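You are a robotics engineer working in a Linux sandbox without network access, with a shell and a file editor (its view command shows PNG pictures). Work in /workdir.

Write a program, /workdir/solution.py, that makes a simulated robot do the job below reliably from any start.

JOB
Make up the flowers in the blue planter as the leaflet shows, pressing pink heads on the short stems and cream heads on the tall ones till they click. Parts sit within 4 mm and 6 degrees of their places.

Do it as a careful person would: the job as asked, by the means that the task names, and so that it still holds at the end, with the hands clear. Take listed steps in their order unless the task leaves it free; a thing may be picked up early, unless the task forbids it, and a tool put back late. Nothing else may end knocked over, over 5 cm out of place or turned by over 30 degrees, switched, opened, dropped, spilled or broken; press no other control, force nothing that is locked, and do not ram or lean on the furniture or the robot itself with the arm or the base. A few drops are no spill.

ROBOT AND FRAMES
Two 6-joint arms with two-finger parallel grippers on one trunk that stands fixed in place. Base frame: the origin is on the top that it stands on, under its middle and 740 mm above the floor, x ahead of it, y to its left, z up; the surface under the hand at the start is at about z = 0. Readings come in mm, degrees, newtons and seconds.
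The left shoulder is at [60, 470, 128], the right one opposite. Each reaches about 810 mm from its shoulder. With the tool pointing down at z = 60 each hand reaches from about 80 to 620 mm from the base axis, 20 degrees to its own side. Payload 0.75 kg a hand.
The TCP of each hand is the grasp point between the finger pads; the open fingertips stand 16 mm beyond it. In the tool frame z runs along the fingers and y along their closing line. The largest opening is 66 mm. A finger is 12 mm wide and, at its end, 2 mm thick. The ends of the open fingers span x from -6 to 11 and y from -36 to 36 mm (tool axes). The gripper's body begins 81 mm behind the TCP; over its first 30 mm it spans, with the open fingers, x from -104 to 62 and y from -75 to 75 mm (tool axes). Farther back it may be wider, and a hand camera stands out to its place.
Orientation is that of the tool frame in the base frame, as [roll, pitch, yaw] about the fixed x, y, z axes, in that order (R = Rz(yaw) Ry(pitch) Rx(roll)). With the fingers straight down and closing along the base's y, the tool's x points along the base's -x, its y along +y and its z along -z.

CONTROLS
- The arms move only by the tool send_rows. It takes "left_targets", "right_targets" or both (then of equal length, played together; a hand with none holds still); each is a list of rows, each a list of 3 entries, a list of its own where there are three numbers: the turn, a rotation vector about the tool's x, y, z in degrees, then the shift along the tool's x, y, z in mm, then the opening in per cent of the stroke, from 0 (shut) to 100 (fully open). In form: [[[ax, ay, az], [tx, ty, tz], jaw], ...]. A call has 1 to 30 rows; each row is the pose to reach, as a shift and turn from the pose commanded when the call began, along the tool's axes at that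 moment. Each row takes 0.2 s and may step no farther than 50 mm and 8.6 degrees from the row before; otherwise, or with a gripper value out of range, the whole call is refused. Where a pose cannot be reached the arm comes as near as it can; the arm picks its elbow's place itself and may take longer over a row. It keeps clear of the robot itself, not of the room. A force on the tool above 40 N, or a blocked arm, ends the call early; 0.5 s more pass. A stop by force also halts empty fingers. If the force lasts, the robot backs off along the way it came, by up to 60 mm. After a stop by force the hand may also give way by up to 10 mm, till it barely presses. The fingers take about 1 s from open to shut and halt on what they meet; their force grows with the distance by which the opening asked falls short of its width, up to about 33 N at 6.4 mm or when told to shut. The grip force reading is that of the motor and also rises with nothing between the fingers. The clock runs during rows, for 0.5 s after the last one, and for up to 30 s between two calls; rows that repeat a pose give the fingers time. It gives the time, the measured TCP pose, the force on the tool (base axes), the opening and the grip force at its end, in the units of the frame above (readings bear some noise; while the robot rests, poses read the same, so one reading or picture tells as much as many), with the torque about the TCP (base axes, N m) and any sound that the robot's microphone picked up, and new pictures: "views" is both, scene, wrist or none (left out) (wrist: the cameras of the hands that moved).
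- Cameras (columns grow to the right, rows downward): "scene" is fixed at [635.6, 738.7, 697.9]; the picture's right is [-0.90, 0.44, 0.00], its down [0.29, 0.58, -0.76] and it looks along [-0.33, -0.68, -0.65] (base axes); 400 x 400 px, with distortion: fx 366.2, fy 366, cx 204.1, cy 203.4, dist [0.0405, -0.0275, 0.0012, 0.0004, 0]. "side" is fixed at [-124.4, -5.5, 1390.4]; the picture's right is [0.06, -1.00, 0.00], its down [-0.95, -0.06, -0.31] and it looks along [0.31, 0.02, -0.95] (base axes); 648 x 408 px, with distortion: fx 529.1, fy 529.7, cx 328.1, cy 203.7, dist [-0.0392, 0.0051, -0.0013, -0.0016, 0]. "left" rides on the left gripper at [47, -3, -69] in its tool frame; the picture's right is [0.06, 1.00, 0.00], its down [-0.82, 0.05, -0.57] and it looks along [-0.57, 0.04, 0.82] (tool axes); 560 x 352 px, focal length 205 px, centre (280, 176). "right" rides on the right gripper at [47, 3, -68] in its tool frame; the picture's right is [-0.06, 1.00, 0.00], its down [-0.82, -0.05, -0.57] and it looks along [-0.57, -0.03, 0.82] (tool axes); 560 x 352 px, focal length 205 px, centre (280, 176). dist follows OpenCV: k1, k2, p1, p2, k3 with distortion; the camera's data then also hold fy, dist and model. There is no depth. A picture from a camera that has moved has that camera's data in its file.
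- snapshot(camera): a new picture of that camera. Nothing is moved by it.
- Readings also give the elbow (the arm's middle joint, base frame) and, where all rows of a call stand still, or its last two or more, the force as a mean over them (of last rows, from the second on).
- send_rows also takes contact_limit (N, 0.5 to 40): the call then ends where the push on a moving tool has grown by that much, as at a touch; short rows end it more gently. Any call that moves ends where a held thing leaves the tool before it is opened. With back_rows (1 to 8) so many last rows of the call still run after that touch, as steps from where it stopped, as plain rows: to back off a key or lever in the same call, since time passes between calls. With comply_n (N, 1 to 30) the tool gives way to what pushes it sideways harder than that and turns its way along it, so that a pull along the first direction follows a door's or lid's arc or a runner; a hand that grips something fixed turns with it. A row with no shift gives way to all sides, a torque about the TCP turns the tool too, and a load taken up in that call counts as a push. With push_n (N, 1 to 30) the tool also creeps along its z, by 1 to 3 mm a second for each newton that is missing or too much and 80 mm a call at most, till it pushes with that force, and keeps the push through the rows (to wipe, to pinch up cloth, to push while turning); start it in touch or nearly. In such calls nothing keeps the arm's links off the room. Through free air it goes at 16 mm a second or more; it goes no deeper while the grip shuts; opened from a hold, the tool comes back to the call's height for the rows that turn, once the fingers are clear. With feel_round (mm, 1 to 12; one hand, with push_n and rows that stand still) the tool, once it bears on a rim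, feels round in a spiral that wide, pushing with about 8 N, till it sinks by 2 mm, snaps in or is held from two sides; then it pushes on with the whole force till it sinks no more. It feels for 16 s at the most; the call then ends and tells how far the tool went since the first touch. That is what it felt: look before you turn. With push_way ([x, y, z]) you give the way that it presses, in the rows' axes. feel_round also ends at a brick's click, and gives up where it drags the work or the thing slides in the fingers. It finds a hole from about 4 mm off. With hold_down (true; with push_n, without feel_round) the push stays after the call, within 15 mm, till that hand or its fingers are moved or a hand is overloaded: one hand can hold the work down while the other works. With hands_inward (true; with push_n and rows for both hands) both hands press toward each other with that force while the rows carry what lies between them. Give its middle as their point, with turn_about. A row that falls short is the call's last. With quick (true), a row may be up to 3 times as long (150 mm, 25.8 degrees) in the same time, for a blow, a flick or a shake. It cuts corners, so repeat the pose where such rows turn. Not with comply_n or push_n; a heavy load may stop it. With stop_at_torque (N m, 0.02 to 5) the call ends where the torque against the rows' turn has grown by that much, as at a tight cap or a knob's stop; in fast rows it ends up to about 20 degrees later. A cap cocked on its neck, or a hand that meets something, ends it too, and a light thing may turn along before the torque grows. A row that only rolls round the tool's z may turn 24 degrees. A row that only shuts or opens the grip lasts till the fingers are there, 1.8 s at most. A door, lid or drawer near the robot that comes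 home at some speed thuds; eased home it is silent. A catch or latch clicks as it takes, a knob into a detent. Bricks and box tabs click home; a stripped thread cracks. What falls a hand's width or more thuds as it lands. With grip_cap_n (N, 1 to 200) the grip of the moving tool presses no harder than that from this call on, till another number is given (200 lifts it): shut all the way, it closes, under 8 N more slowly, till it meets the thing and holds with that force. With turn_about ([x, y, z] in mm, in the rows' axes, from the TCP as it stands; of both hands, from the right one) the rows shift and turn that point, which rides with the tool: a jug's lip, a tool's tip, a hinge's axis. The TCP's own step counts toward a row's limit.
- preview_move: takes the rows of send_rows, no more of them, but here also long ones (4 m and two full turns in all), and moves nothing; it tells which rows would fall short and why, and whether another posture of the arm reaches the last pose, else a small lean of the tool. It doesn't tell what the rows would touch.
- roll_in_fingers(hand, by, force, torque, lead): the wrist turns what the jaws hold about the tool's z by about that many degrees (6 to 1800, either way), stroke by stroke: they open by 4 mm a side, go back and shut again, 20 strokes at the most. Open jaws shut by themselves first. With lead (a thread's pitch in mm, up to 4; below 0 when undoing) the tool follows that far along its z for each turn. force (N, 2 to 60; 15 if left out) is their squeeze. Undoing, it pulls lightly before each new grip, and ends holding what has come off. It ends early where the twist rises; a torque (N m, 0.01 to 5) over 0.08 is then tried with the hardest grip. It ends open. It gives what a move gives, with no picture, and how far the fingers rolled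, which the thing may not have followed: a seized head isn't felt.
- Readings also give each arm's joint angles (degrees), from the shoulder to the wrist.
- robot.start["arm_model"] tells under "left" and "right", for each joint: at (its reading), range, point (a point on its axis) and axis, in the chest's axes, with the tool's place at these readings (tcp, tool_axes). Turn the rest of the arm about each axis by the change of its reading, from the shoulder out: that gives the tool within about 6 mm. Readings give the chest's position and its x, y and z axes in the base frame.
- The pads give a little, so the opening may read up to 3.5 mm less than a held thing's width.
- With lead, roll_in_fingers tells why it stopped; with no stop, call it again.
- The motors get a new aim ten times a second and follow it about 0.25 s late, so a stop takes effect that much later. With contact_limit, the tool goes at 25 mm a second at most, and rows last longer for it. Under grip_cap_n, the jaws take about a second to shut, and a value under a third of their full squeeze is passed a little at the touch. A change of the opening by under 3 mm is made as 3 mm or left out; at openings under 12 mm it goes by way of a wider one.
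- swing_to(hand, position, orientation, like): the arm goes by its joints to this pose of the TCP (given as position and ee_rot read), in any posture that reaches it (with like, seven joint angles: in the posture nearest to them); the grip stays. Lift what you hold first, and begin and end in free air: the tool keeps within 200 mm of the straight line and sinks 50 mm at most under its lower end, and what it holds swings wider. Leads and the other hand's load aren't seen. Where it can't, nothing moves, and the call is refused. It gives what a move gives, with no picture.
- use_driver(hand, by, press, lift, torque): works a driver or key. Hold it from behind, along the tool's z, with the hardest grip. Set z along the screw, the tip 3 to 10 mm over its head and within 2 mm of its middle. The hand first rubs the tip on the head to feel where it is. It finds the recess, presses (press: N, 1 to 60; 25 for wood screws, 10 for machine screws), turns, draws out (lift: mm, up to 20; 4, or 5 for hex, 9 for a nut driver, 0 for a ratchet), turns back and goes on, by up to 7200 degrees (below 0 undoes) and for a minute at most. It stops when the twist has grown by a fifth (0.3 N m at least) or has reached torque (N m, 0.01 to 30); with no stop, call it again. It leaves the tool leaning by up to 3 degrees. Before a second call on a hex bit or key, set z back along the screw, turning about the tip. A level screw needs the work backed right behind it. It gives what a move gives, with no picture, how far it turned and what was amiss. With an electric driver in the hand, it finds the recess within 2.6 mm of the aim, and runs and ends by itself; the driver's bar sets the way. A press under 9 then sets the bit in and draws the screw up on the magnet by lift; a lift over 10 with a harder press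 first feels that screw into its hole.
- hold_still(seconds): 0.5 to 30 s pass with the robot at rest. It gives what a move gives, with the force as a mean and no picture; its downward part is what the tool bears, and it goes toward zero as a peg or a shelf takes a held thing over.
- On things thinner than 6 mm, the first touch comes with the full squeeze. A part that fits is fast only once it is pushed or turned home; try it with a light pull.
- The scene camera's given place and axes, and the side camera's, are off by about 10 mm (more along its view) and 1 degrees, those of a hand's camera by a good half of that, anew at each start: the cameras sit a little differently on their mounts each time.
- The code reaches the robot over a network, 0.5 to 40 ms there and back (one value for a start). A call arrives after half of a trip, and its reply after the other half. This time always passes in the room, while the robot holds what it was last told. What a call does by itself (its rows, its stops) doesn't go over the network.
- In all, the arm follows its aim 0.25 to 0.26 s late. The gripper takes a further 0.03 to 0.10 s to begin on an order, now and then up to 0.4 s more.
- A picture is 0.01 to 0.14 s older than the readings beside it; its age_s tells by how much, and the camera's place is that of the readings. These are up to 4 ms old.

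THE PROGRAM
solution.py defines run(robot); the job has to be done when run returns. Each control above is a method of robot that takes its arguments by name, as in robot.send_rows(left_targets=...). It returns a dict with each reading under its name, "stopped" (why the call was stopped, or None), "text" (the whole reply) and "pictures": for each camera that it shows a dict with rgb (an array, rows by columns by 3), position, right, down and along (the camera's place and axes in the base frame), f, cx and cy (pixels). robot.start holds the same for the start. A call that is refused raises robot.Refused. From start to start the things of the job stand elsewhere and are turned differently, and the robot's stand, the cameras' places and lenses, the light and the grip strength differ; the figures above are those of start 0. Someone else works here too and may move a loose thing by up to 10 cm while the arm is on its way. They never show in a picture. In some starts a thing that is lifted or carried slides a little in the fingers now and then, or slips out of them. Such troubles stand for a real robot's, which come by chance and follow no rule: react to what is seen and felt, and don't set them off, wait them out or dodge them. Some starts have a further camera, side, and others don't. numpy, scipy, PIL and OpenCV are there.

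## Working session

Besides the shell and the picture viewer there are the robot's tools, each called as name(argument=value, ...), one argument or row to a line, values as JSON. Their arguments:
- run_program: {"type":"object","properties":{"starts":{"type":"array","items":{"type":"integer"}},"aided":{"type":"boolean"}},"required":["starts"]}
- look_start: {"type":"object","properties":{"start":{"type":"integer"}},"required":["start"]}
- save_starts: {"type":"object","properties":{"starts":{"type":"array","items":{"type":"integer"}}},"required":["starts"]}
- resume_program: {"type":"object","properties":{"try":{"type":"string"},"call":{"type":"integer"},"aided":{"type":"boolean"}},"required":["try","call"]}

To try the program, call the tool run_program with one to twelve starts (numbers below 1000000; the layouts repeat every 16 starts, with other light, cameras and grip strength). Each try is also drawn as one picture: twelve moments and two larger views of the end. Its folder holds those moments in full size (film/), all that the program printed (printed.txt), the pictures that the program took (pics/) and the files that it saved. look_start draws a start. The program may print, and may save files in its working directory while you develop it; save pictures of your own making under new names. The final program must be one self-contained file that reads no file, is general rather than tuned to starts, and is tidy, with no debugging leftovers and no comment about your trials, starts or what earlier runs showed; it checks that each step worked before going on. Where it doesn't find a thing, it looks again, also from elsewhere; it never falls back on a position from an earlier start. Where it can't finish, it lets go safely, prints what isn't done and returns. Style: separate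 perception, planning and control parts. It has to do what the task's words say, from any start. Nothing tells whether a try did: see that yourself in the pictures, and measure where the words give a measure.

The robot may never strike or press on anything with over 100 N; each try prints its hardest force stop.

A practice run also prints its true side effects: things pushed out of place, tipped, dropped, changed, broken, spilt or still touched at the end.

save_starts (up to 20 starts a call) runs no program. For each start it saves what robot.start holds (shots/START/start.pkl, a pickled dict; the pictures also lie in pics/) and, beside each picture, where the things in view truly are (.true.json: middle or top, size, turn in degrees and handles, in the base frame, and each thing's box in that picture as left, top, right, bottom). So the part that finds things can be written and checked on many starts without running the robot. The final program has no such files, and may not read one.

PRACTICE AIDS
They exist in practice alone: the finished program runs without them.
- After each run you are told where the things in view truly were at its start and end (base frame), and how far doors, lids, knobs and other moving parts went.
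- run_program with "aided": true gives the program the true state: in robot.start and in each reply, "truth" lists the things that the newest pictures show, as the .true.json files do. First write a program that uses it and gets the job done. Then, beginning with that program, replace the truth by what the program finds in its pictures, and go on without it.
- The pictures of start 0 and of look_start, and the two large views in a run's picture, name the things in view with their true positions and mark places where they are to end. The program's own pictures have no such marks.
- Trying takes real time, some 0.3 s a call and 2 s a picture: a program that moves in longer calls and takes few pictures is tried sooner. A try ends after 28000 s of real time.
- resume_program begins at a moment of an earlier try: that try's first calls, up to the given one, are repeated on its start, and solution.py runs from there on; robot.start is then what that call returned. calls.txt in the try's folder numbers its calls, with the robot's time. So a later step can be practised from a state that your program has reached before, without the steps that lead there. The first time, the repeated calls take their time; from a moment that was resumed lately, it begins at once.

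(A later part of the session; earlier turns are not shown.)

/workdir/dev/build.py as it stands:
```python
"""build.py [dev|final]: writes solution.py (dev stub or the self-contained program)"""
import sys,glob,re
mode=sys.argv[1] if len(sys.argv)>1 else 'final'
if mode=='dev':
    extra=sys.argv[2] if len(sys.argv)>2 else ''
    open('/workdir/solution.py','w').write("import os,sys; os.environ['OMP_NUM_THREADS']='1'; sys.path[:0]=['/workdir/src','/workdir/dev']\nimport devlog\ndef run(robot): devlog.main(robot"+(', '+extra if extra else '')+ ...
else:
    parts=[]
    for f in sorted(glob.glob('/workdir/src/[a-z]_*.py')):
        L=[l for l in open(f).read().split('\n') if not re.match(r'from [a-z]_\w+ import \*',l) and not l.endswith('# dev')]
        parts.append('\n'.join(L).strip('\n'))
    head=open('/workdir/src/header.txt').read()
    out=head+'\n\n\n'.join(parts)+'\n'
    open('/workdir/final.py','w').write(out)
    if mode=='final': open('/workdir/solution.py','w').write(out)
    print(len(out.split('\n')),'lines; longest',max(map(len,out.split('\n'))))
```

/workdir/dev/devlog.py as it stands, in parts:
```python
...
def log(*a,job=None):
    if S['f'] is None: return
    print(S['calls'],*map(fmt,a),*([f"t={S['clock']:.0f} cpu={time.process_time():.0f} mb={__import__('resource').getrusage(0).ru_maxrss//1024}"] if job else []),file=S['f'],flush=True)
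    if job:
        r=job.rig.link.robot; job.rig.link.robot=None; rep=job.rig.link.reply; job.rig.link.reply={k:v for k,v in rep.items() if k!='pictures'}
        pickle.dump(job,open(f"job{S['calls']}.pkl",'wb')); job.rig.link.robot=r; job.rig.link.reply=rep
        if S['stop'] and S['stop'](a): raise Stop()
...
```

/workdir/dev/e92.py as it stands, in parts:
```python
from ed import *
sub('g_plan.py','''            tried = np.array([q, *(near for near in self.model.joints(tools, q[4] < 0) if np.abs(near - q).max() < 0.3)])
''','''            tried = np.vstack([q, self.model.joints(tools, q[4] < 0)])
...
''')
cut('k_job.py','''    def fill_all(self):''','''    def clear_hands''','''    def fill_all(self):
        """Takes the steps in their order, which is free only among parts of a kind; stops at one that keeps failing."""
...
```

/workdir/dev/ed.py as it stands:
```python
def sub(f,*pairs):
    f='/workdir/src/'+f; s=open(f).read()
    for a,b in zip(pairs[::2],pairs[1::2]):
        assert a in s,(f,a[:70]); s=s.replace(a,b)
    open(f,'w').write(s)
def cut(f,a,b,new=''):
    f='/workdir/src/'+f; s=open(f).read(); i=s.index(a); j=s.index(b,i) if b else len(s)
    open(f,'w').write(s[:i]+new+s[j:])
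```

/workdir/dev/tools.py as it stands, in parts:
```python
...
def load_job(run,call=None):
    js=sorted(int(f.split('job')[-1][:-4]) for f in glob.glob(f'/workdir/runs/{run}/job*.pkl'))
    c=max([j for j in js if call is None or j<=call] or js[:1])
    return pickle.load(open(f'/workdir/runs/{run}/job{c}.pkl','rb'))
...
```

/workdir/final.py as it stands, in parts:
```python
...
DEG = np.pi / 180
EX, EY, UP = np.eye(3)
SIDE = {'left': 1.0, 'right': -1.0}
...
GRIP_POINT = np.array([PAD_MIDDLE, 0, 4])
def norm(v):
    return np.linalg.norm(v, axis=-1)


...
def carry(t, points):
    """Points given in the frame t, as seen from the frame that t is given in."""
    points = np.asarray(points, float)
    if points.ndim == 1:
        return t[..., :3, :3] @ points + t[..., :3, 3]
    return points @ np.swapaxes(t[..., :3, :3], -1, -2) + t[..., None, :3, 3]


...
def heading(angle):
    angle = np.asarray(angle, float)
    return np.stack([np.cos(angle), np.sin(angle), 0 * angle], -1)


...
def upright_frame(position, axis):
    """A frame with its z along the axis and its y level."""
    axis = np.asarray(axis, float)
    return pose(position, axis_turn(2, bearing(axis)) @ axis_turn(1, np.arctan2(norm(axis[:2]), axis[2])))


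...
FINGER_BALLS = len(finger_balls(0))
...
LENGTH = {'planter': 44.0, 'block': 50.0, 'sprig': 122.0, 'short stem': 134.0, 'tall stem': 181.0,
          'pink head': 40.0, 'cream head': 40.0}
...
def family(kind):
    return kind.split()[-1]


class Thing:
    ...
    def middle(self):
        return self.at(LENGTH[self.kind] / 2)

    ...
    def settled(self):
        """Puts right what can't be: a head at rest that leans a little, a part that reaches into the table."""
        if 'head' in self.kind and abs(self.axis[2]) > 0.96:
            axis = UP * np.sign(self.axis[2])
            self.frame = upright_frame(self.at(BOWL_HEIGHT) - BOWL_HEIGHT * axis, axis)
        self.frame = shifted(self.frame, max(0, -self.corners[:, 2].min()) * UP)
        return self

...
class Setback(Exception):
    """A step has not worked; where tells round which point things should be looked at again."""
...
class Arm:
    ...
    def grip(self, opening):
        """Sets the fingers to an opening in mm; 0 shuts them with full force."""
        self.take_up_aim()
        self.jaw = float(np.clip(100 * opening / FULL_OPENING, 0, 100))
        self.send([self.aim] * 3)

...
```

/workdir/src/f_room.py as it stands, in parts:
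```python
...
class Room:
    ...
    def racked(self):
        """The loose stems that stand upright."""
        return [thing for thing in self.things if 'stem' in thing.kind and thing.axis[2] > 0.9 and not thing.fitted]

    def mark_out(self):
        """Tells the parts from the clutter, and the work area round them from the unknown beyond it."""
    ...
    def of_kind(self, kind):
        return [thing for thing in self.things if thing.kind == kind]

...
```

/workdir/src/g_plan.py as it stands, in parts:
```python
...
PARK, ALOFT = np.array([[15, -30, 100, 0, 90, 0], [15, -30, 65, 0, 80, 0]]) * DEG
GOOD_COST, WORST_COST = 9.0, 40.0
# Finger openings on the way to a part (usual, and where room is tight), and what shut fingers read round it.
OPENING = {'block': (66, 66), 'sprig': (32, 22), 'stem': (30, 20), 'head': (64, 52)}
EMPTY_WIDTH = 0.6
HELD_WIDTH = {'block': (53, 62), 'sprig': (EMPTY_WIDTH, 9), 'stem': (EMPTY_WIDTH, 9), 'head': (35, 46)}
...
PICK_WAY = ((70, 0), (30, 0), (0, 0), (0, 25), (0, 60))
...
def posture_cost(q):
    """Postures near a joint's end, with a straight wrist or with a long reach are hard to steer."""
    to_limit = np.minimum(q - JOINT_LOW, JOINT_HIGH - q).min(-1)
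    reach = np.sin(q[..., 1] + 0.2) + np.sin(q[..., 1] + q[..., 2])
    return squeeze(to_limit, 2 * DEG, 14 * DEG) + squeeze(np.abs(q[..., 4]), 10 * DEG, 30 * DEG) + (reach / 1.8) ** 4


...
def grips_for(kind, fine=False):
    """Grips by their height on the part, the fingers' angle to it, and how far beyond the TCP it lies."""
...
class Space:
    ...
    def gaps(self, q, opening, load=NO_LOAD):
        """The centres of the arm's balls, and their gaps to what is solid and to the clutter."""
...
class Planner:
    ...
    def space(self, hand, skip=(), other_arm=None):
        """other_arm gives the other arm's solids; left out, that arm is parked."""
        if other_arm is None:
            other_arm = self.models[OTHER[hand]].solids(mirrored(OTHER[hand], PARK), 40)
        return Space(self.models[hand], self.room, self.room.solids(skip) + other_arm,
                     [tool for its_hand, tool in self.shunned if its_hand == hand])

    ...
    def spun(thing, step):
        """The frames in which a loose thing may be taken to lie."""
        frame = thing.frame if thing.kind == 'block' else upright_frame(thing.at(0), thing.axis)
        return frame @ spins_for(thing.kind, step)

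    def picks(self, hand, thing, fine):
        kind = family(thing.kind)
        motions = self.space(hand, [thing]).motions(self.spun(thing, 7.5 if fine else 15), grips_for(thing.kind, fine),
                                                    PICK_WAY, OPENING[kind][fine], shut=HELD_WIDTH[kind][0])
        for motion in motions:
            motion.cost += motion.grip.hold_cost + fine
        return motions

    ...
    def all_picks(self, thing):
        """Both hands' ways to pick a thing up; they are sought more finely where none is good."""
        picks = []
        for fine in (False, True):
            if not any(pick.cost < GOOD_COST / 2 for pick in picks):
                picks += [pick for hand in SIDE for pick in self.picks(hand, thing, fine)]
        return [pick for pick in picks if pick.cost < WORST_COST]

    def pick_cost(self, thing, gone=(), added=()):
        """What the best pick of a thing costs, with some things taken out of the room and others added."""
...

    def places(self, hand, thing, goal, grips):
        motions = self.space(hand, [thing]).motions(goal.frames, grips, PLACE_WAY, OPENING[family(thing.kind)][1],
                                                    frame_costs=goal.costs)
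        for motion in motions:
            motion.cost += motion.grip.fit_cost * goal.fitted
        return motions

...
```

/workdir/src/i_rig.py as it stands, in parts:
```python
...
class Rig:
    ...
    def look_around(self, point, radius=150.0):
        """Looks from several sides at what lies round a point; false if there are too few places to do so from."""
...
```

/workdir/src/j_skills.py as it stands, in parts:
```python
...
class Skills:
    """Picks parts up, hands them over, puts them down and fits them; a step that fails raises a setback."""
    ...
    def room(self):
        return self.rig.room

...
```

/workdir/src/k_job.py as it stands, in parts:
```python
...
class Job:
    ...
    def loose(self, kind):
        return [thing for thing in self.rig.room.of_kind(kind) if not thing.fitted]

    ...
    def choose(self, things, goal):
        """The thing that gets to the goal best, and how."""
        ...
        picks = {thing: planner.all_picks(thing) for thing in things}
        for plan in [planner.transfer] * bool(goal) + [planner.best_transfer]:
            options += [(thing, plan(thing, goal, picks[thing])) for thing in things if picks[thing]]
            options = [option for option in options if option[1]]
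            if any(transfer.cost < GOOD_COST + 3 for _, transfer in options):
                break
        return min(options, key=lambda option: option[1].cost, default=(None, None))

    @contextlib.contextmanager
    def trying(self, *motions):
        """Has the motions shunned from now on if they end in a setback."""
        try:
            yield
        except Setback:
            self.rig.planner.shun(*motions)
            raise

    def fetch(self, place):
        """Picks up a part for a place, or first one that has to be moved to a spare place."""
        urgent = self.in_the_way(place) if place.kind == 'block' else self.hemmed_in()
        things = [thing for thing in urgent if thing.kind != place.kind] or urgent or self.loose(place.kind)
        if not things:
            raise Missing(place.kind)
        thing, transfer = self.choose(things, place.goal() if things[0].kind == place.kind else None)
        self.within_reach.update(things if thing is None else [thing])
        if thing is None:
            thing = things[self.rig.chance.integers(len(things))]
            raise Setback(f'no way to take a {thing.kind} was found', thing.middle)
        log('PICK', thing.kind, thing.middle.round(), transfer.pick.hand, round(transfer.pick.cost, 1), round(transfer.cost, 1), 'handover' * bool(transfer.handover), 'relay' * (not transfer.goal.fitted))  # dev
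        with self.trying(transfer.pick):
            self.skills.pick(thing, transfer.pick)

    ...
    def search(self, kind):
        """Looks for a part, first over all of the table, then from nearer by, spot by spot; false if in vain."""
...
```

```bash
cd /workdir/dev && grep -n "def finger_balls" -B3 -A14 ../src/*.py | cut -c1-170; grep -n "GRIP_POINT =\|PAD_MIDDLE" ../src/[a-e]*.py | head -3; cat > t85.py <<'E'
from tools import *
import g_plan
R=np.random.default_rng(3)
job=load_job('054_start7777',286); rig=job.rig; P=rig.planner; room=rig.room; m=P.models['right']
s=[t for t in room.of_kind('sprig') if not t.fitted][0]
for x,y,az,tz in [(728,-209,147,.21),(738,-197,137,.21),(745,-197,137,.18),(738,-197,125,.21),(738,-197,155,.21),(750,-190,120,.15),(738,-197,100,.21),(738,-197,175,.21)]:
    ax=heading(az*DEG)*np.sqrt(1-tz*tz)+tz*UP; s.frame=upright_frame(np.array([x,y,0])-ax*LENGTH['sprig']/2,ax); s.settled(); room.mark_out(); out=[]
    for op in (22,16,12):
        g_plan.OPENING['sprig']=(32,op)
        ps=sorted([p for p in P.picks('right',s,True)],key=lambda p:p.cost); p=ps[0]
        c,hard,soft=P.space('right',[s]).gaps(p.postures,p.opening)
        stems=room.racked(); gone=P.pick_cost(s,stems)
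        out.append(f"op{op}: {p.cost:.0f} (fing {hard[:,:FINGER_BALLS].min():.1f} z {(c[:,:FINGER_BALLS,2]).min():.1f} rest {hard[:,FINGER_BALLS:].min():.0f} soft {soft.min():.0f} post {posture_cost(p.postures).max():.1f} h {carry(p.grip.tool,GRIP_POINT)[2]:.0f} nostems {gone:.0f})")
    print(s.middle.round(),az,*out,sep='\n    ',flush=True)
E
OMP_NUM_THREADS=1 python t85.py
```

```text
../src/a_geom.py-243-UPPER_ARM = np.array([[0, 0, z, 42] for z in range(60, 301, 40)] + [[45, 0, 300, 48]], float)
../src/a_geom.py-244-
../src/a_geom.py-245-
../src/a_geom.py:246:def finger_balls(opening):
../src/a_geom.py-247-    balls = []
../src/a_geom.py-248-    for z, low, high, inner, outer in FINGER:
../src/a_geom.py-249-        radius = (outer - inner) / 2
../src/a_geom.py-250-        for x in np.linspace(low + radius, high - radius, 3 if z > -20 else 2 + (z < -45)):
../src/a_geom.py-251-            balls += [[x, side * (opening / 2 + inner + radius), z, radius * 1.12] for side in (-1, 1)]
../src/a_geom.py-252-    return np.array(balls)
../src/a_geom.py-253-
../src/a_geom.py-254-
../src/a_geom.py-255-FINGER_BALLS = len(finger_balls(0))
../src/a_geom.py-256-HAND_BALLS = FINGER_BALLS + len(PALM)
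../src/a_geom.py-257-ARM_BALLS = HAND_BALLS + len(FOREARM) + len(UPPER_ARM)
../src/a_geom.py-258-NO_LOAD = np.zeros((0, 4))
../src/a_geom.py-259-
../src/a_geom.py-260-
../src/a_geom.py:27:FULL_OPENING, PAD_MIDDLE = 66.0, 3.0
../src/a_geom.py:28:GRIP_POINT = np.array([PAD_MIDDLE, 0, 4])
[ 728. -209.   16.]
    147
    op22: 13 (fing -0.2 z 1.5 rest 9 soft 14 post 1.9 h 54 nostems 8)
    op16: 7 (fing 2.2 z 3.9 rest 9 soft 17 post 1.9 h 54 nostems 6)
    op12: 7 (fing 3.7 z 5.4 rest 9 soft 17 post 1.9 h 54 nostems 5)
[ 738. -197.   16.]
    137
    op22: 28 (fing -0.6 z 1.1 rest 8 soft 14 post 13.3 h 53 nostems 10)
    op16: 19 (fing 1.7 z 3.4 rest 8 soft 17 post 13.3 h 53 nostems 7)
    op12: 18 (fing 3.3 z 5.0 rest 8 soft 17 post 13.3 h 53 nostems 6)
[ 745. -197.   16.]
    137
    op22: 40 (fing -0.5 z 1.1 rest -6 soft 17 post 2.7 h 53 nostems 8)
    op16: 31 (fing 1.3 z 3.0 rest -6 soft 16 post 2.4 h 48 nostems 7)
    op12: 30 (fing 3.0 z 4.7 rest -6 soft 16 post 2.4 h 48 nostems 7)
[ 738. -197.   16.]
    125
    op22: 22 (fing -0.9 z 0.8 rest 3 soft 23 post 3.2 h 51 nostems 8)
    op16: 11 (fing 1.4 z 3.1 rest 3 soft 23 post 3.2 h 51 nostems 7)
    op12: 11 (fing 3.0 z 4.6 rest 3 soft 23 post 3.2 h 51 nostems 7)
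[ 738. -197.   16.]
    155
    op22: 33 (fing -0.6 z 1.1 rest -3 soft 21 post 2.1 h 55 nostems 14)
    op16: 24 (fing 2.0 z 3.7 rest -3 soft 21 post 2.1 h 55 nostems 8)
    op12: 24 (fing 3.7 z 5.4 rest -3 soft 24 post 2.1 h 55 nostems 7)
[ 750. -190.   17.]
    120
    op22: 23 (fing 0.0 z 1.7 rest 1 soft 14 post 6.7 h 45 nostems 8)
    op16: 19 (fing 2.4 z 4.0 rest 1 soft 16 post 6.7 h 45 nostems 7)
    op12: 18 (fing 3.9 z 5.6 rest 1 soft 18 post 6.7 h 45 nostems 7)
[ 738. -197.   16.]
    100
    op22: 19 (fing -0.7 z 0.9 rest 4 soft 32 post 2.3 h 49 nostems 13)
    op16: 9 (fing 1.3 z 3.0 rest 4 soft 34 post 2.3 h 49 nostems 7)
    op12: 9 (fing 2.7 z 4.4 rest 4 soft 34 post 2.3 h 49 nostems 6)
[ 738. -197.   16.]
    175
    op22: 61 (fing -2.5 z -0.8 rest -9 soft 21 post 2.4 h 50 nostems 25)
    op16: 42 (fing 0.0 z 1.7 rest -9 soft 24 post 2.4 h 50 nostems 9)
    op12: 38 (fing 1.7 z 3.4 rest -9 soft 24 post 2.4 h 50 nostems 8)
```

```bash
cd /workdir/dev && grep -n "OPENING\[" ../src/*.py | cut -c1-150 && cat > e93.py <<'E'
from ed import *
sub('g_plan.py',
'''# Finger openings on the way to a part (usual, and where room is tight), and what shut fingers read round it.
OPENING = {'block': (66, 66), 'sprig': (32, 22), 'stem': (30, 20), 'head': (64, 52)}
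''','''# Finger openings on the way to a part (usual, tight, tightest), and what shut fingers read round it.
OPENING = {'block': (66, 66, 66), 'sprig': (32, 22, 16), 'stem': (30, 20, 16), 'head': (64, 52, 52)}
''',
'''    def picks(self, hand, thing, fine):
        kind = family(thing.kind)
        motions = self.space(hand, [thing]).motions(self.spun(thing, 7.5 if fine else 15), grips_for(thing.kind, fine),
                                                    PICK_WAY, OPENING[kind][fine], shut=HELD_WIDTH[kind][0])
        for motion in motions:
            motion.cost += motion.grip.hold_cost + fine
''','''    def picks(self, hand, thing, tightness):
        kind, fine = family(thing.kind), tightness > 0
        motions = self.space(hand, [thing]).motions(self.spun(thing, 7.5 if fine else 15), grips_for(thing.kind, fine),
                                                    PICK_WAY, OPENING[kind][tightness], shut=HELD_WIDTH[kind][0])
        for motion in motions:
            motion.cost += motion.grip.hold_cost + tightness
''',
'''        for fine in (False, True):
            if not any(pick.cost < GOOD_COST / 2 for pick in picks):
                picks += [pick for hand in SIDE for pick in self.picks(hand, thing, fine)]
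''','''        for tightness, good_enough in enumerate((0, GOOD_COST / 2, HARD_COST)):
            if not any(pick.cost < good_enough for pick in picks):
                picks += [pick for hand in SIDE for pick in self.picks(hand, thing, tightness)]
''',
'GOOD_COST, WORST_COST = 9.0, 40.0','GOOD_COST, HARD_COST, WORST_COST = 9.0, 16.0, 40.0',
'''    def places(self, hand, thing, goal, grips):''','''    def obstacles(self, thing):
        """The loose parts of other kinds round a thing that make it much harder to take."""
        near = [other for other in self.room.things if not other.fitted and other.kind not in ('planter', thing.kind)]
        near = sorted(near, key=lambda other: norm(other.middle - thing.middle))[:8]
        cleared = self.pick_cost(thing, near)
        if cleared > self.pick_cost(thing) - 8:
            return []
        for other in near[::-1]:
            fewer = [kept for kept in near if kept is not other]
            if self.pick_cost(thing, fewer) < cleared + 4:
                near = fewer
        return near

    def places(self, hand, thing, goal, grips):''')
sub('k_job.py','''        """Picks up a part for a place, or first one that has to be moved to a spare place."""
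''','''        """Picks up a part for a place, or first one that has to be moved to a spare place."""
        planner = self.rig.planner
''','''        if thing is None:
            thing = things[self.rig.chance.integers(len(things))]
            raise Setback(f'no way to take a {thing.kind} was found', thing.middle)
''','''        thing = thing or things[self.rig.chance.integers(len(things))]
        if not urgent and (transfer is None or transfer.pick.cost > HARD_COST and len(planner.shunned) > 1):
            obstacle, removal = self.choose(planner.obstacles(thing), None)
            log('OBSTACLE', obstacle and obstacle.kind)  # dev
            if obstacle:
                thing, transfer = obstacle, removal
        if transfer is None:
            raise Setback(f'no way to take a {thing.kind} was found', thing.middle)
''')
E
python e93.py && cat >> devlog.py <<'E'
def hard(job):
    """goes on after a missed grip; further picks of the sprig fail on purpose till something has been cleared away"""
    import k_job
    from k_job import Skills,Setback
    for a in job.rig.arms.values(): a.aim,a.aim_known=a.q,False
    job.rig.look_around([t for t in job.loose('sprig')][0].middle)
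    pick=Skills.pick; state=dict(cleared=False)
    def patched(self,thing,motion):
        if thing.kind=='sprig' and not state['cleared']: raise Setback('(injected) failed pick')
        state['cleared']=True
        return pick(self,thing,motion)
    Skills.pick=patched
E
cd .. && python dev/build.py check && sed -n 300,308p runs/055_start7777/calls.txt && cp runs/055_start7777/job286.pkl runs/055_start7777/job305.pkl && python dev/build.py dev "patch=devlog.hard, stop=lambda a: a[:2]==('STEP','cream head'), resume=('055_start7777',305)"
```

```text
../src/g_plan.py:268:    balls = np.vstack([finger_balls(OPENING[family(kind)][0]), finger_balls(HELD_WIDTH[family(kind)][0])] + [PALM])
../src/g_plan.py:304:                                                    PICK_WAY, OPENING[kind][fine], shut=HELD_WIDTH[kind][0])
../src/g_plan.py:334:        motions = self.space(hand, [thing]).motions(goal.frames, grips, PLACE_WAY, OPENING[family(thing.kind)][1],
../src/g_plan.py:351:        opening, best = OPENING[family(kind)][0], None
../src/j_skills.py:142:        arm.grip(OPENING[family(part.kind)][1])
3009 lines; longest 120
300 494.9 s send_rows
301 495.7 s send_rows
302 496.4 s send_rows
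303 497.9 s send_rows
304 499.4 s send_rows
305 501.8 s send_rows
306 508.6 s send_rows
307 510.1 s send_rows
308 511.9 s send_rows
```

resume_program(
  try="055_start7777",
  call=305,
)

```text
start 7777: the program ran to its end; ended at 1496 s after 640 calls; force stops 0; side effects: none; picture: runs/056_start7777/film.png
truly, at the start (base frame, mm): blue stoneware planter middle [227.0, 124.0, 22.0], turned -101.0 degrees; drilled oak block middle [474.0, 70.0, 25.0], turned -112.0 degrees; leaf sprig middle [394.0, -316.0, 39.0], turned 54.0 degrees; leaf sprig middle [116.0, -206.0, 26.0], turned -99.0 degrees; leaf sprig middle [324.0, -160.0, 26.0], turned 100.0 degrees; leaf sprig middle [733.0, -204.0, 16.0], turned -90.0 degrees; short flower stem middle [458.0, -134.0, 73.0], turned -89.0 degrees; short flower stem middle [459.0, -200.0, 73.0], turned -89.0 degrees; short flower stem middle [460.0, -265.0, 73.0], turned -89.0 degrees; tall flower stem middle [515.0, -102.0, 97.0], turned -89.0 degrees; tall flower stem middle [516.0, -168.0, 97.0], turned -89.0 degrees; tall flower stem middle [517.0, -234.0, 97.0], turned -89.0 degrees; tall flower stem middle [519.0, -299.0, 97.0], turned -89.0 degrees; pink flower head middle [336.0, 120.0, 20.0], turned -105.0 degrees; pink flower head middle [237.0, 563.0, 20.0], turned 61.0 degrees; pink flower head middle [319.0, 411.0, 30.0], turned 21.0 degrees
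truly, at the end (base frame, mm): blue stoneware planter middle [227.0, 124.0, 22.0], turned -102.0 degrees; drilled oak block middle [227.0, 125.0, 33.0], turned -102.0 degrees; leaf sprig middle [205.0, 95.0, 69.0], turned 123.0 degrees; leaf sprig middle [219.0, 163.0, 69.0], turned -144.0 degrees; leaf sprig middle [232.0, 232.0, 69.0], turned -177.0 degrees; leaf sprig middle [190.0, 25.0, 69.0], turned -28.0 degrees; short flower stem middle [196.0, 61.0, 75.0], turned -53.0 degrees; short flower stem middle [212.0, 128.0, 75.0], turned -57.0 degrees; short flower stem middle [225.0, 197.0, 75.0], turned -75.0 degrees; tall flower stem middle [263.0, 225.0, 99.0], turned -74.0 degrees; tall flower stem middle [235.0, 88.0, 99.0], turned -57.0 degrees; tall flower stem middle [249.0, 156.0, 99.0], turned -1.0 degrees; tall flower stem middle [222.0, 19.0, 99.0], turned -42.0 degrees; pink flower head middle [196.0, 63.0, 153.0], turned -57.0 degrees; pink flower head middle [226.0, 197.0, 153.0], turned 4.0 degrees; pink flower head middle [212.0, 128.0, 153.0], turned 9.0 degrees
sprig: (injected) failed pick
sprig: (injected) failed pick
pink head: the pink head missed its stem
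pink head: the pink head missed its stem
```

```bash
cd /workdir && cp bak/cand_v5.py solution.py; grep "STEP\|PICK\|HOLD\|SETBACK\|OBST\|ESCAPE\|lift [1-5]\|closed\|found" runs/056_start7777/out.txt | cut -c1-160
```

```text
325 found [[sprig [ 739. -197.   16.] [-0.72  0.65  0.22]]]
325 STEP sprig 6 t=556 cpu=2 mb=143
325 PICK sprig [ 739. -197.   16.] right 32.2 33.4  
325 SETBACK (injected) failed pick
325 PICK sprig [ 739. -197.   16.] right 35.2 36.4  
325 SETBACK (injected) failed pick
325 OBSTACLE tall stem
325 PICK tall stem [ 515. -303.   94.] right 1.6 7.9  relay
336 closed 5.5 32.6 [157.9  -0.   38. ] [-0.99  0.   -0.15]
337 HOLD tall stem right 5.7  relay
349 PICK sprig [ 739. -197.   16.] right 8.9 10  
363 closed 3.9 33 [-42.6  -0.   31.2] [ 0.9   0.   -0.43]
364 HOLD sprig right 1.1  
394 STEP short stem 1 t=684 cpu=16 mb=166
394 PICK short stem [ 457. -268.   71.] right 0.1 1.5  
408 closed 5.2 33.1 [90.2 -0.  75.3] [-0.78  0.   -0.63]
409 HOLD short stem right 1.4  
454 STEP short stem 3 t=766 cpu=20 mb=166
454 PICK short stem [ 457. -202.   70.] right 0.2 1.1  
467 closed 5.7 33.1 [68.3 -0.  94.4] [-0.59  0.   -0.81]
468 HOLD short stem right 0.9  
495 STEP short stem 5 t=833 cpu=24 mb=166
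495 PICK short stem [ 455. -137.   71.] right 0.3 0.9  
509 closed 5.5 32.7 [-61.7  -0.   94.6] [ 0.58  0.   -0.82]
510 HOLD short stem right 0.6  
542 STEP pink head 1 t=916 cpu=32 mb=166
542 PICK pink head [241. 561.  20.] left 0 0.1  
556 closed 41.3 33 [ 9.4  0.  27.9] [-0.26 -0.   -0.97]
557 HOLD pink head left 0.1  
597 STEP pink head 3 t=991 cpu=37 mb=173
597 PICK pink head [322. 409.  31.] left 0.3 0.5  
610 closed 41.1 33.2 [ 3.1 -0.1 30. ] [-0.01  0.   -1.  ]
611 HOLD pink head left 0.2  
645 SETBACK the pink head missed its stem
645 HOLD pink head left 0.2  
684 SETBACK the pink head missed its stem
684 HOLD pink head left 0.2  
722 STEP pink head 5 t=1181 cpu=45 mb=176
722 PICK pink head [337. 117.  20.] left 0.4 0.7  
735 closed 41.6 32.9 [ 9.4 -0.  28.8] [-0.26  0.   -0.97]
736 HOLD pink head left 0.3  
779 STEP tall stem 7 t=1258 cpu=48 mb=176
779 PICK tall stem [ 512. -106.   93.] left 1.2 1.8  
791 closed 5.2 32.6 [-140.9    0.    71.2] [ 0.9  -0.   -0.43]
792 HOLD tall stem left 0.6  
822 STEP tall stem 8 t=1317 cpu=50 mb=176
822 PICK tall stem [ 514. -238.   94.] right 0.2 1.3  
836 closed 5.5 33 [126.3  -0.  104.4] [-0.78  0.   -0.63]
837 HOLD tall stem right 1.1  
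865 STEP tall stem 9 t=1378 cpu=52 mb=176
865 PICK tall stem [ 513. -172.   94.] right 0.3 1.1  
878 closed 5.5 33.5 [-118.2   -0.   107.4] [ 0.76  0.   -0.65]
879 HOLD tall stem right 0.7  
904 STEP tall stem 10 t=1434 cpu=54 mb=176
904 PICK tall stem [ 170. -180.    5.] right 3.4 4.8  
918 closed 5.7 33.2 [161.5  -0.   -2.2] [-1.    0.    0.09]
919 HOLD tall stem right 1.4  
945 STEP cream head 7 t=1496 cpu=56 mb=176
```

```bash
cd /workdir && python - <<'E'
import glob,re
n=0
for f in sorted(glob.glob('runs/0[3-5]*/out.txt')):
    L=[l for l in open(f) if re.search('PICK|SETBACK|HOLD',l)]
    for i,l in enumerate(L):
        m=re.search(r'PICK (.*?) \[(.*?)\] (left|right) ([\d.]+)',l)
        if m:
            n+=1
            if float(m[4])>11: print(f.split('/')[1],m[1],m[2],m[4],'->',L[i+1].strip()[:70] if i+1<len(L) else '')
print(n)
E
```

```text
030_start17 sprig  730. -214.   17. 35.2 -> 1291 SETBACK the fingers did not get round the sprig
030_start17 sprig  730. -214.   17. 35.3 -> 1320 HOLD sprig right 9.3  relay
030_start20 sprig 557. -10.  27. 15 -> 367 HOLD sprig right 8.2 handover
031_start20 sprig 557.  -9.  27. 15.5 -> 271 HOLD sprig right 8 handover
034_start32 sprig  551. -173.   26. 13.9 -> 423 SETBACK the right arm has no free way
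034_start32 sprig  551. -173.   26. 16.9 -> 423 SETBACK the right arm has no free way
034_start32 sprig  551. -173.   26. 11.3 -> 435 HOLD sprig right 10.6 handover
034_start32 tall stem 490. -12.   4. 12.7 -> 1061 HOLD tall stem left 2.1
034_start39 block 458.  94.  32. 12.9 -> 259 SETBACK the block is not where it was
034_start39 block 460.  93.  27. 12.9 -> 388 SETBACK the block is not where it was
034_start39 block 458.  94.  30. 15.9 -> 424 SETBACK the block is not where it was
035_start40 short stem   41. -323.    3. 18.3 -> 535 SETBACK the short stem lies otherwise than it seemed
035_start45 tall stem 18. 93.  3. 22.2 -> 946 SETBACK the tall stem lies otherwise than it seemed
035_start45 cream head 273. 199.  20. 15 -> 1197 HOLD cream head left 1
039_start5009 sprig  728. -209.   15. 36.7 -> 302 HOLD sprig right 0.9
039_start5023 short stem  212. -110.   67. 29.3 -> 2210 SETBACK the short stem lies otherwise than it seemed
039_start5023 short stem  207. -113.   68. 25.1 -> 2297 SETBACK the fingers did not shut on the short stem
039_start5023 pink head 317.  12.  21. 11.5 -> 2331 SETBACK the pink head lies otherwise than it seemed
039_start5023 short stem  210. -114.   68. 30.8 -> 2381 HOLD short stem right 12.5 handover relay
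040_start5009 sprig  727. -210.   15. 38.1 -> 282 HOLD sprig right 0.9
040_start5023 short stem  288. -196.    4. 36 -> 2070 HOLD short stem right 6.4 handover
041_start5012 sprig 557. -10.  27. 15.2 -> 328 HOLD sprig right 7.6 handover
044_start80004 sprig 557. -10.  27. 14.9 -> 334 HOLD sprig right 7.7 handover
049_start90004 sprig 558.  -9.  27. 20.2 -> 317 HOLD sprig right 6.4  relay
055_start7777 sprig  738. -197.   15. 31.9 -> 338 SETBACK the fingers did not get round the sprig
055_start7777 sprig  739. -199.   17. 33.6 -> 388 SETBACK (injected) tucked
056_start7777 sprig  739. -197.   16. 32.2 -> 325 SETBACK (injected) failed pick
056_start7777 sprig  739. -197.   16. 35.2 -> 325 SETBACK (injected) failed pick
1220
```

```bash
cd /workdir/dev && cat > e94.py <<'E'
from ed import *
sub('k_job.py','''        """Picks up a part for a place, or first one that has to be moved to a spare place."""
        planner = self.rig.planner
''','''        """Picks up a part for a place, or first one that has to be moved to a spare place."""
''','''        if not urgent and (transfer is None or transfer.pick.cost > HARD_COST and len(planner.shunned) > 1):
            obstacle, removal = self.choose(planner.obstacles(thing), None)
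''','''        if not urgent and self.too_hard(transfer):
            obstacle, removal = self.choose(self.rig.planner.obstacles(thing), None)
''','''    @contextlib.contextmanager
    def trying(''','''    def too_hard(self, transfer):
        """Whether a pick is so hard, or so much has gone wrong already, that the way had better be cleared first."""
        return transfer is None or transfer.pick.cost + 4 * len(self.rig.planner.shunned) > 1.5 * HARD_COST

    @contextlib.contextmanager
    def trying(''')
E
python e94.py && cd .. && python dev/build.py final && cat src/header.txt && python -m pyflakes solution.py 2>&1 | head; python -c "import ast;ast.parse(open('solution.py').read())" && diff bak/cand_v5.py solution.py; cp solution.py bak/cand_v6.py; rm -rf bak/src_v6; cp -r src bak/src_v6
```

```text
3012 lines; longest 120
"""Makes up the flowers in the blue planter as the leaflet shows.

The hand cameras first sweep the table; their pictures calibrate both arms and show where the parts
and the obstacles are. Each part is then picked up by one hand and led into its place while the other
hand's camera watches. The file goes from geometry and the parts' shapes through perception and
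planning to control, and ends with the job's steps.
"""
python3.13: No module named pyflakes
1356a1357,1364
>     def headroom(self, part, wanted):
>         """How much of a wanted height a part can be lifted straight up before it meets a sheet that leans over it."""
>         if part in self.racked():
>             return wanted
>         heights, balls = np.linspace(wanted / 4, wanted, 10), part.balls()
>         gaps = (clearance(self.sheets, balls[:, :3] + heights[:, None, None] * UP, 50) - balls[:, 3]).min(1)
>         return heights[np.minimum.accumulate(gaps) > 6].max(initial=heights[0])
> 
1439,1441c1447,1449
< GOOD_COST, WORST_COST = 9.0, 40.0
< # Finger openings on the way to a part (usual, and where room is tight), and what shut fingers read round it.
< OPENING = {'block': (66, 66), 'sprig': (32, 22), 'stem': (30, 20), 'head': (64, 52)}
---
> GOOD_COST, HARD_COST, WORST_COST = 9.0, 16.0, 40.0
> # Finger openings on the way to a part (usual, tight, tightest), and what shut fingers read round it.
> OPENING = {'block': (66, 66, 66), 'sprig': (32, 22, 16), 'stem': (30, 20, 16), 'head': (64, 52, 52)}
1615a1624,1640
>     def escape(self, q, chance, opening, load):
>         """Small steps out of a tight spot, each the one of many that gains the most room."""
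>         steps = []
>         for _ in range(16):
>             tool = self.model.tool(q)
>             tools = pose(tool[:3, 3] + 12 * unit(chance.normal(size=(90, 3))),
>                          axis_turn(2, chance.uniform(-4, 4, 90) * DEG) @ tool[:3, :3])
>             tried = np.vstack([q, self.model.joints(tools, q[4] < 0)])
>             tried = tried[np.abs(tried - q).max(1) < 17 * DEG]
>             _, hard, soft = self.gaps(tried, opening, load)
>             best = np.exp(-np.minimum(hard, np.maximum(soft, 0)) / 6).sum(1).argmin()
>             if best == 0 or min(hard[0].min(), soft[0].min()) > 25:
>                 break
>             q = tried[best]
>             steps.append(q)
>         return steps
> 
1617c1642
<         """The corners of a free way, chosen among the postures in through if these are given; None if none is found.
---
>         """The corners of a free way, chosen among the postures in through if these are given; empty if none is found.
1651c1676
<         return None
---
>         return []
1716,1717c1741,1742
<     def picks(self, hand, thing, fine):
<         kind = family(thing.kind)
---
>     def picks(self, hand, thing, tightness):
>         kind, fine = family(thing.kind), tightness > 0
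1719c1744
<                                                     PICK_WAY, OPENING[kind][fine], shut=HELD_WIDTH[kind][0])
---
>                                                     PICK_WAY, OPENING[kind][tightness], shut=HELD_WIDTH[kind][0])
1721c1746
<             motion.cost += motion.grip.hold_cost + fine
---
>             motion.cost += motion.grip.hold_cost + tightness
1734,1736c1759,1761
<         for fine in (False, True):
<             if not any(pick.cost < GOOD_COST / 2 for pick in picks):
<                 picks += [pick for hand in SIDE for pick in self.picks(hand, thing, fine)]
---
>         for tightness, good_enough in enumerate((0, GOOD_COST / 2, HARD_COST)):
>             if not any(pick.cost < good_enough for pick in picks):
>                 picks += [pick for hand in SIDE for pick in self.picks(hand, thing, tightness)]
1747a1773,1785
>     def obstacles(self, thing):
>         """The loose parts of other kinds round a thing that make it much harder to take."""
>         near = [other for other in self.room.things if not other.fitted and other.kind not in ('planter', thing.kind)]
>         near = sorted(near, key=lambda other: norm(other.middle - thing.middle))[:8]
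>         cleared = self.pick_cost(thing, near)
>         if cleared > self.pick_cost(thing) - 8:
>             return []
>         for other in near[::-1]:
>             fewer = [kept for kept in near if kept is not other]
>             if self.pick_cost(thing, fewer) < cleared + 4:
>                 near = fewer
>         return near
> 
2142c2180,2183
<         """The corners of a free way to a posture, if need be back along the arm's trail; None if there is none."""
---
>         """The corners of a free way to a posture; empty if there is none.
> 
>         If need be, it leads back along the arm's trail, or first by small steps out of a tight spot.
>         """
2144c2185
<         space = self.planner.space(arm.hand, (), self.other(arm).solids())
---
>         space, parked = self.planner.space(arm.hand, (), self.other(arm).solids()), mirrored(arm.hand, PARK)
2146,2147c2187,2191
<         corners, parked = way(arm.q, goal), mirrored(arm.hand, PARK)
<         if corners is None:
---
> 
>         def way_from(start):
>             corners = way(start, goal)
>             if corners:
>                 return corners
2149,2151c2193,2201
<             back = onward and (way(arm.q, parked, through=arm.trail) or way(arm.q, parked))
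<             corners = back and back + onward
<         return corners
---
>             back = onward and (way(start, parked, through=arm.trail) or way(start, parked))
>             return back and back + onward
> 
>         corners = way_from(arm.q)
>         if corners:
>             return corners
>         steps = space.escape(arm.q, self.chance, arm.opening, arm.load)
>         onward = steps and way_from(steps[-1])
>         return onward and steps + onward
2159c2209
<             if corners is None:
---
>             if not corners:
2394a2445
>             lift = self.room.headroom(thing, PICK_WAY[-1][1])
2396c2447
<             lifted = arm.go_straight(shifted(arm.tool, PICK_WAY[-1][1] * UP), 8)
---
>             lifted = arm.go_straight(shifted(arm.tool, lift * UP), 8)
2677c2728,2729
< MOST_SETBACKS, MOST_SETBACKS_IN_ALL = 10, 70
---
> # How many setbacks make a round of tries at a place, how many rounds a place gets, and the limit for the whole job.
> MOST_SETBACKS, MOST_ROUNDS, MOST_SETBACKS_IN_ALL = 10, 3, 80
2752a2805,2808
>     def too_hard(self, transfer):
>         """Whether a pick is so hard, or so much has gone wrong already, that the way had better be cleared first."""
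>         return transfer is None or transfer.pick.cost + 4 * len(self.rig.planner.shunned) > 1.5 * HARD_COST
> 
2770,2771c2826,2831
<         if thing is None:
<             thing = things[self.rig.chance.integers(len(things))]
---
>         thing = thing or things[self.rig.chance.integers(len(things))]
>         if not urgent and self.too_hard(transfer):
>             obstacle, removal = self.choose(self.rig.planner.obstacles(thing), None)
>             if obstacle:
>                 thing, transfer = obstacle, removal
>         if transfer is None:
2878c2938
<         """Always goes on with the first step that isn't done, till each is done or has failed twice."""
---
>         """Takes the steps in their order, which is free only among parts of a kind; stops at one that keeps failing."""
2881,2882c2941,2943
<             step = next((step for step in STEPS if not self.done.get(step) and failed.count(step) < 2), None)
<             if step is None:
---
>             to_do = [step for step in STEPS if not self.done.get(step)]
>             step = min((step for step in to_do if step[0] == to_do[0][0]), key=failed.count, default=None)
>             if step is None or failed.count(step) == MOST_ROUNDS:
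```

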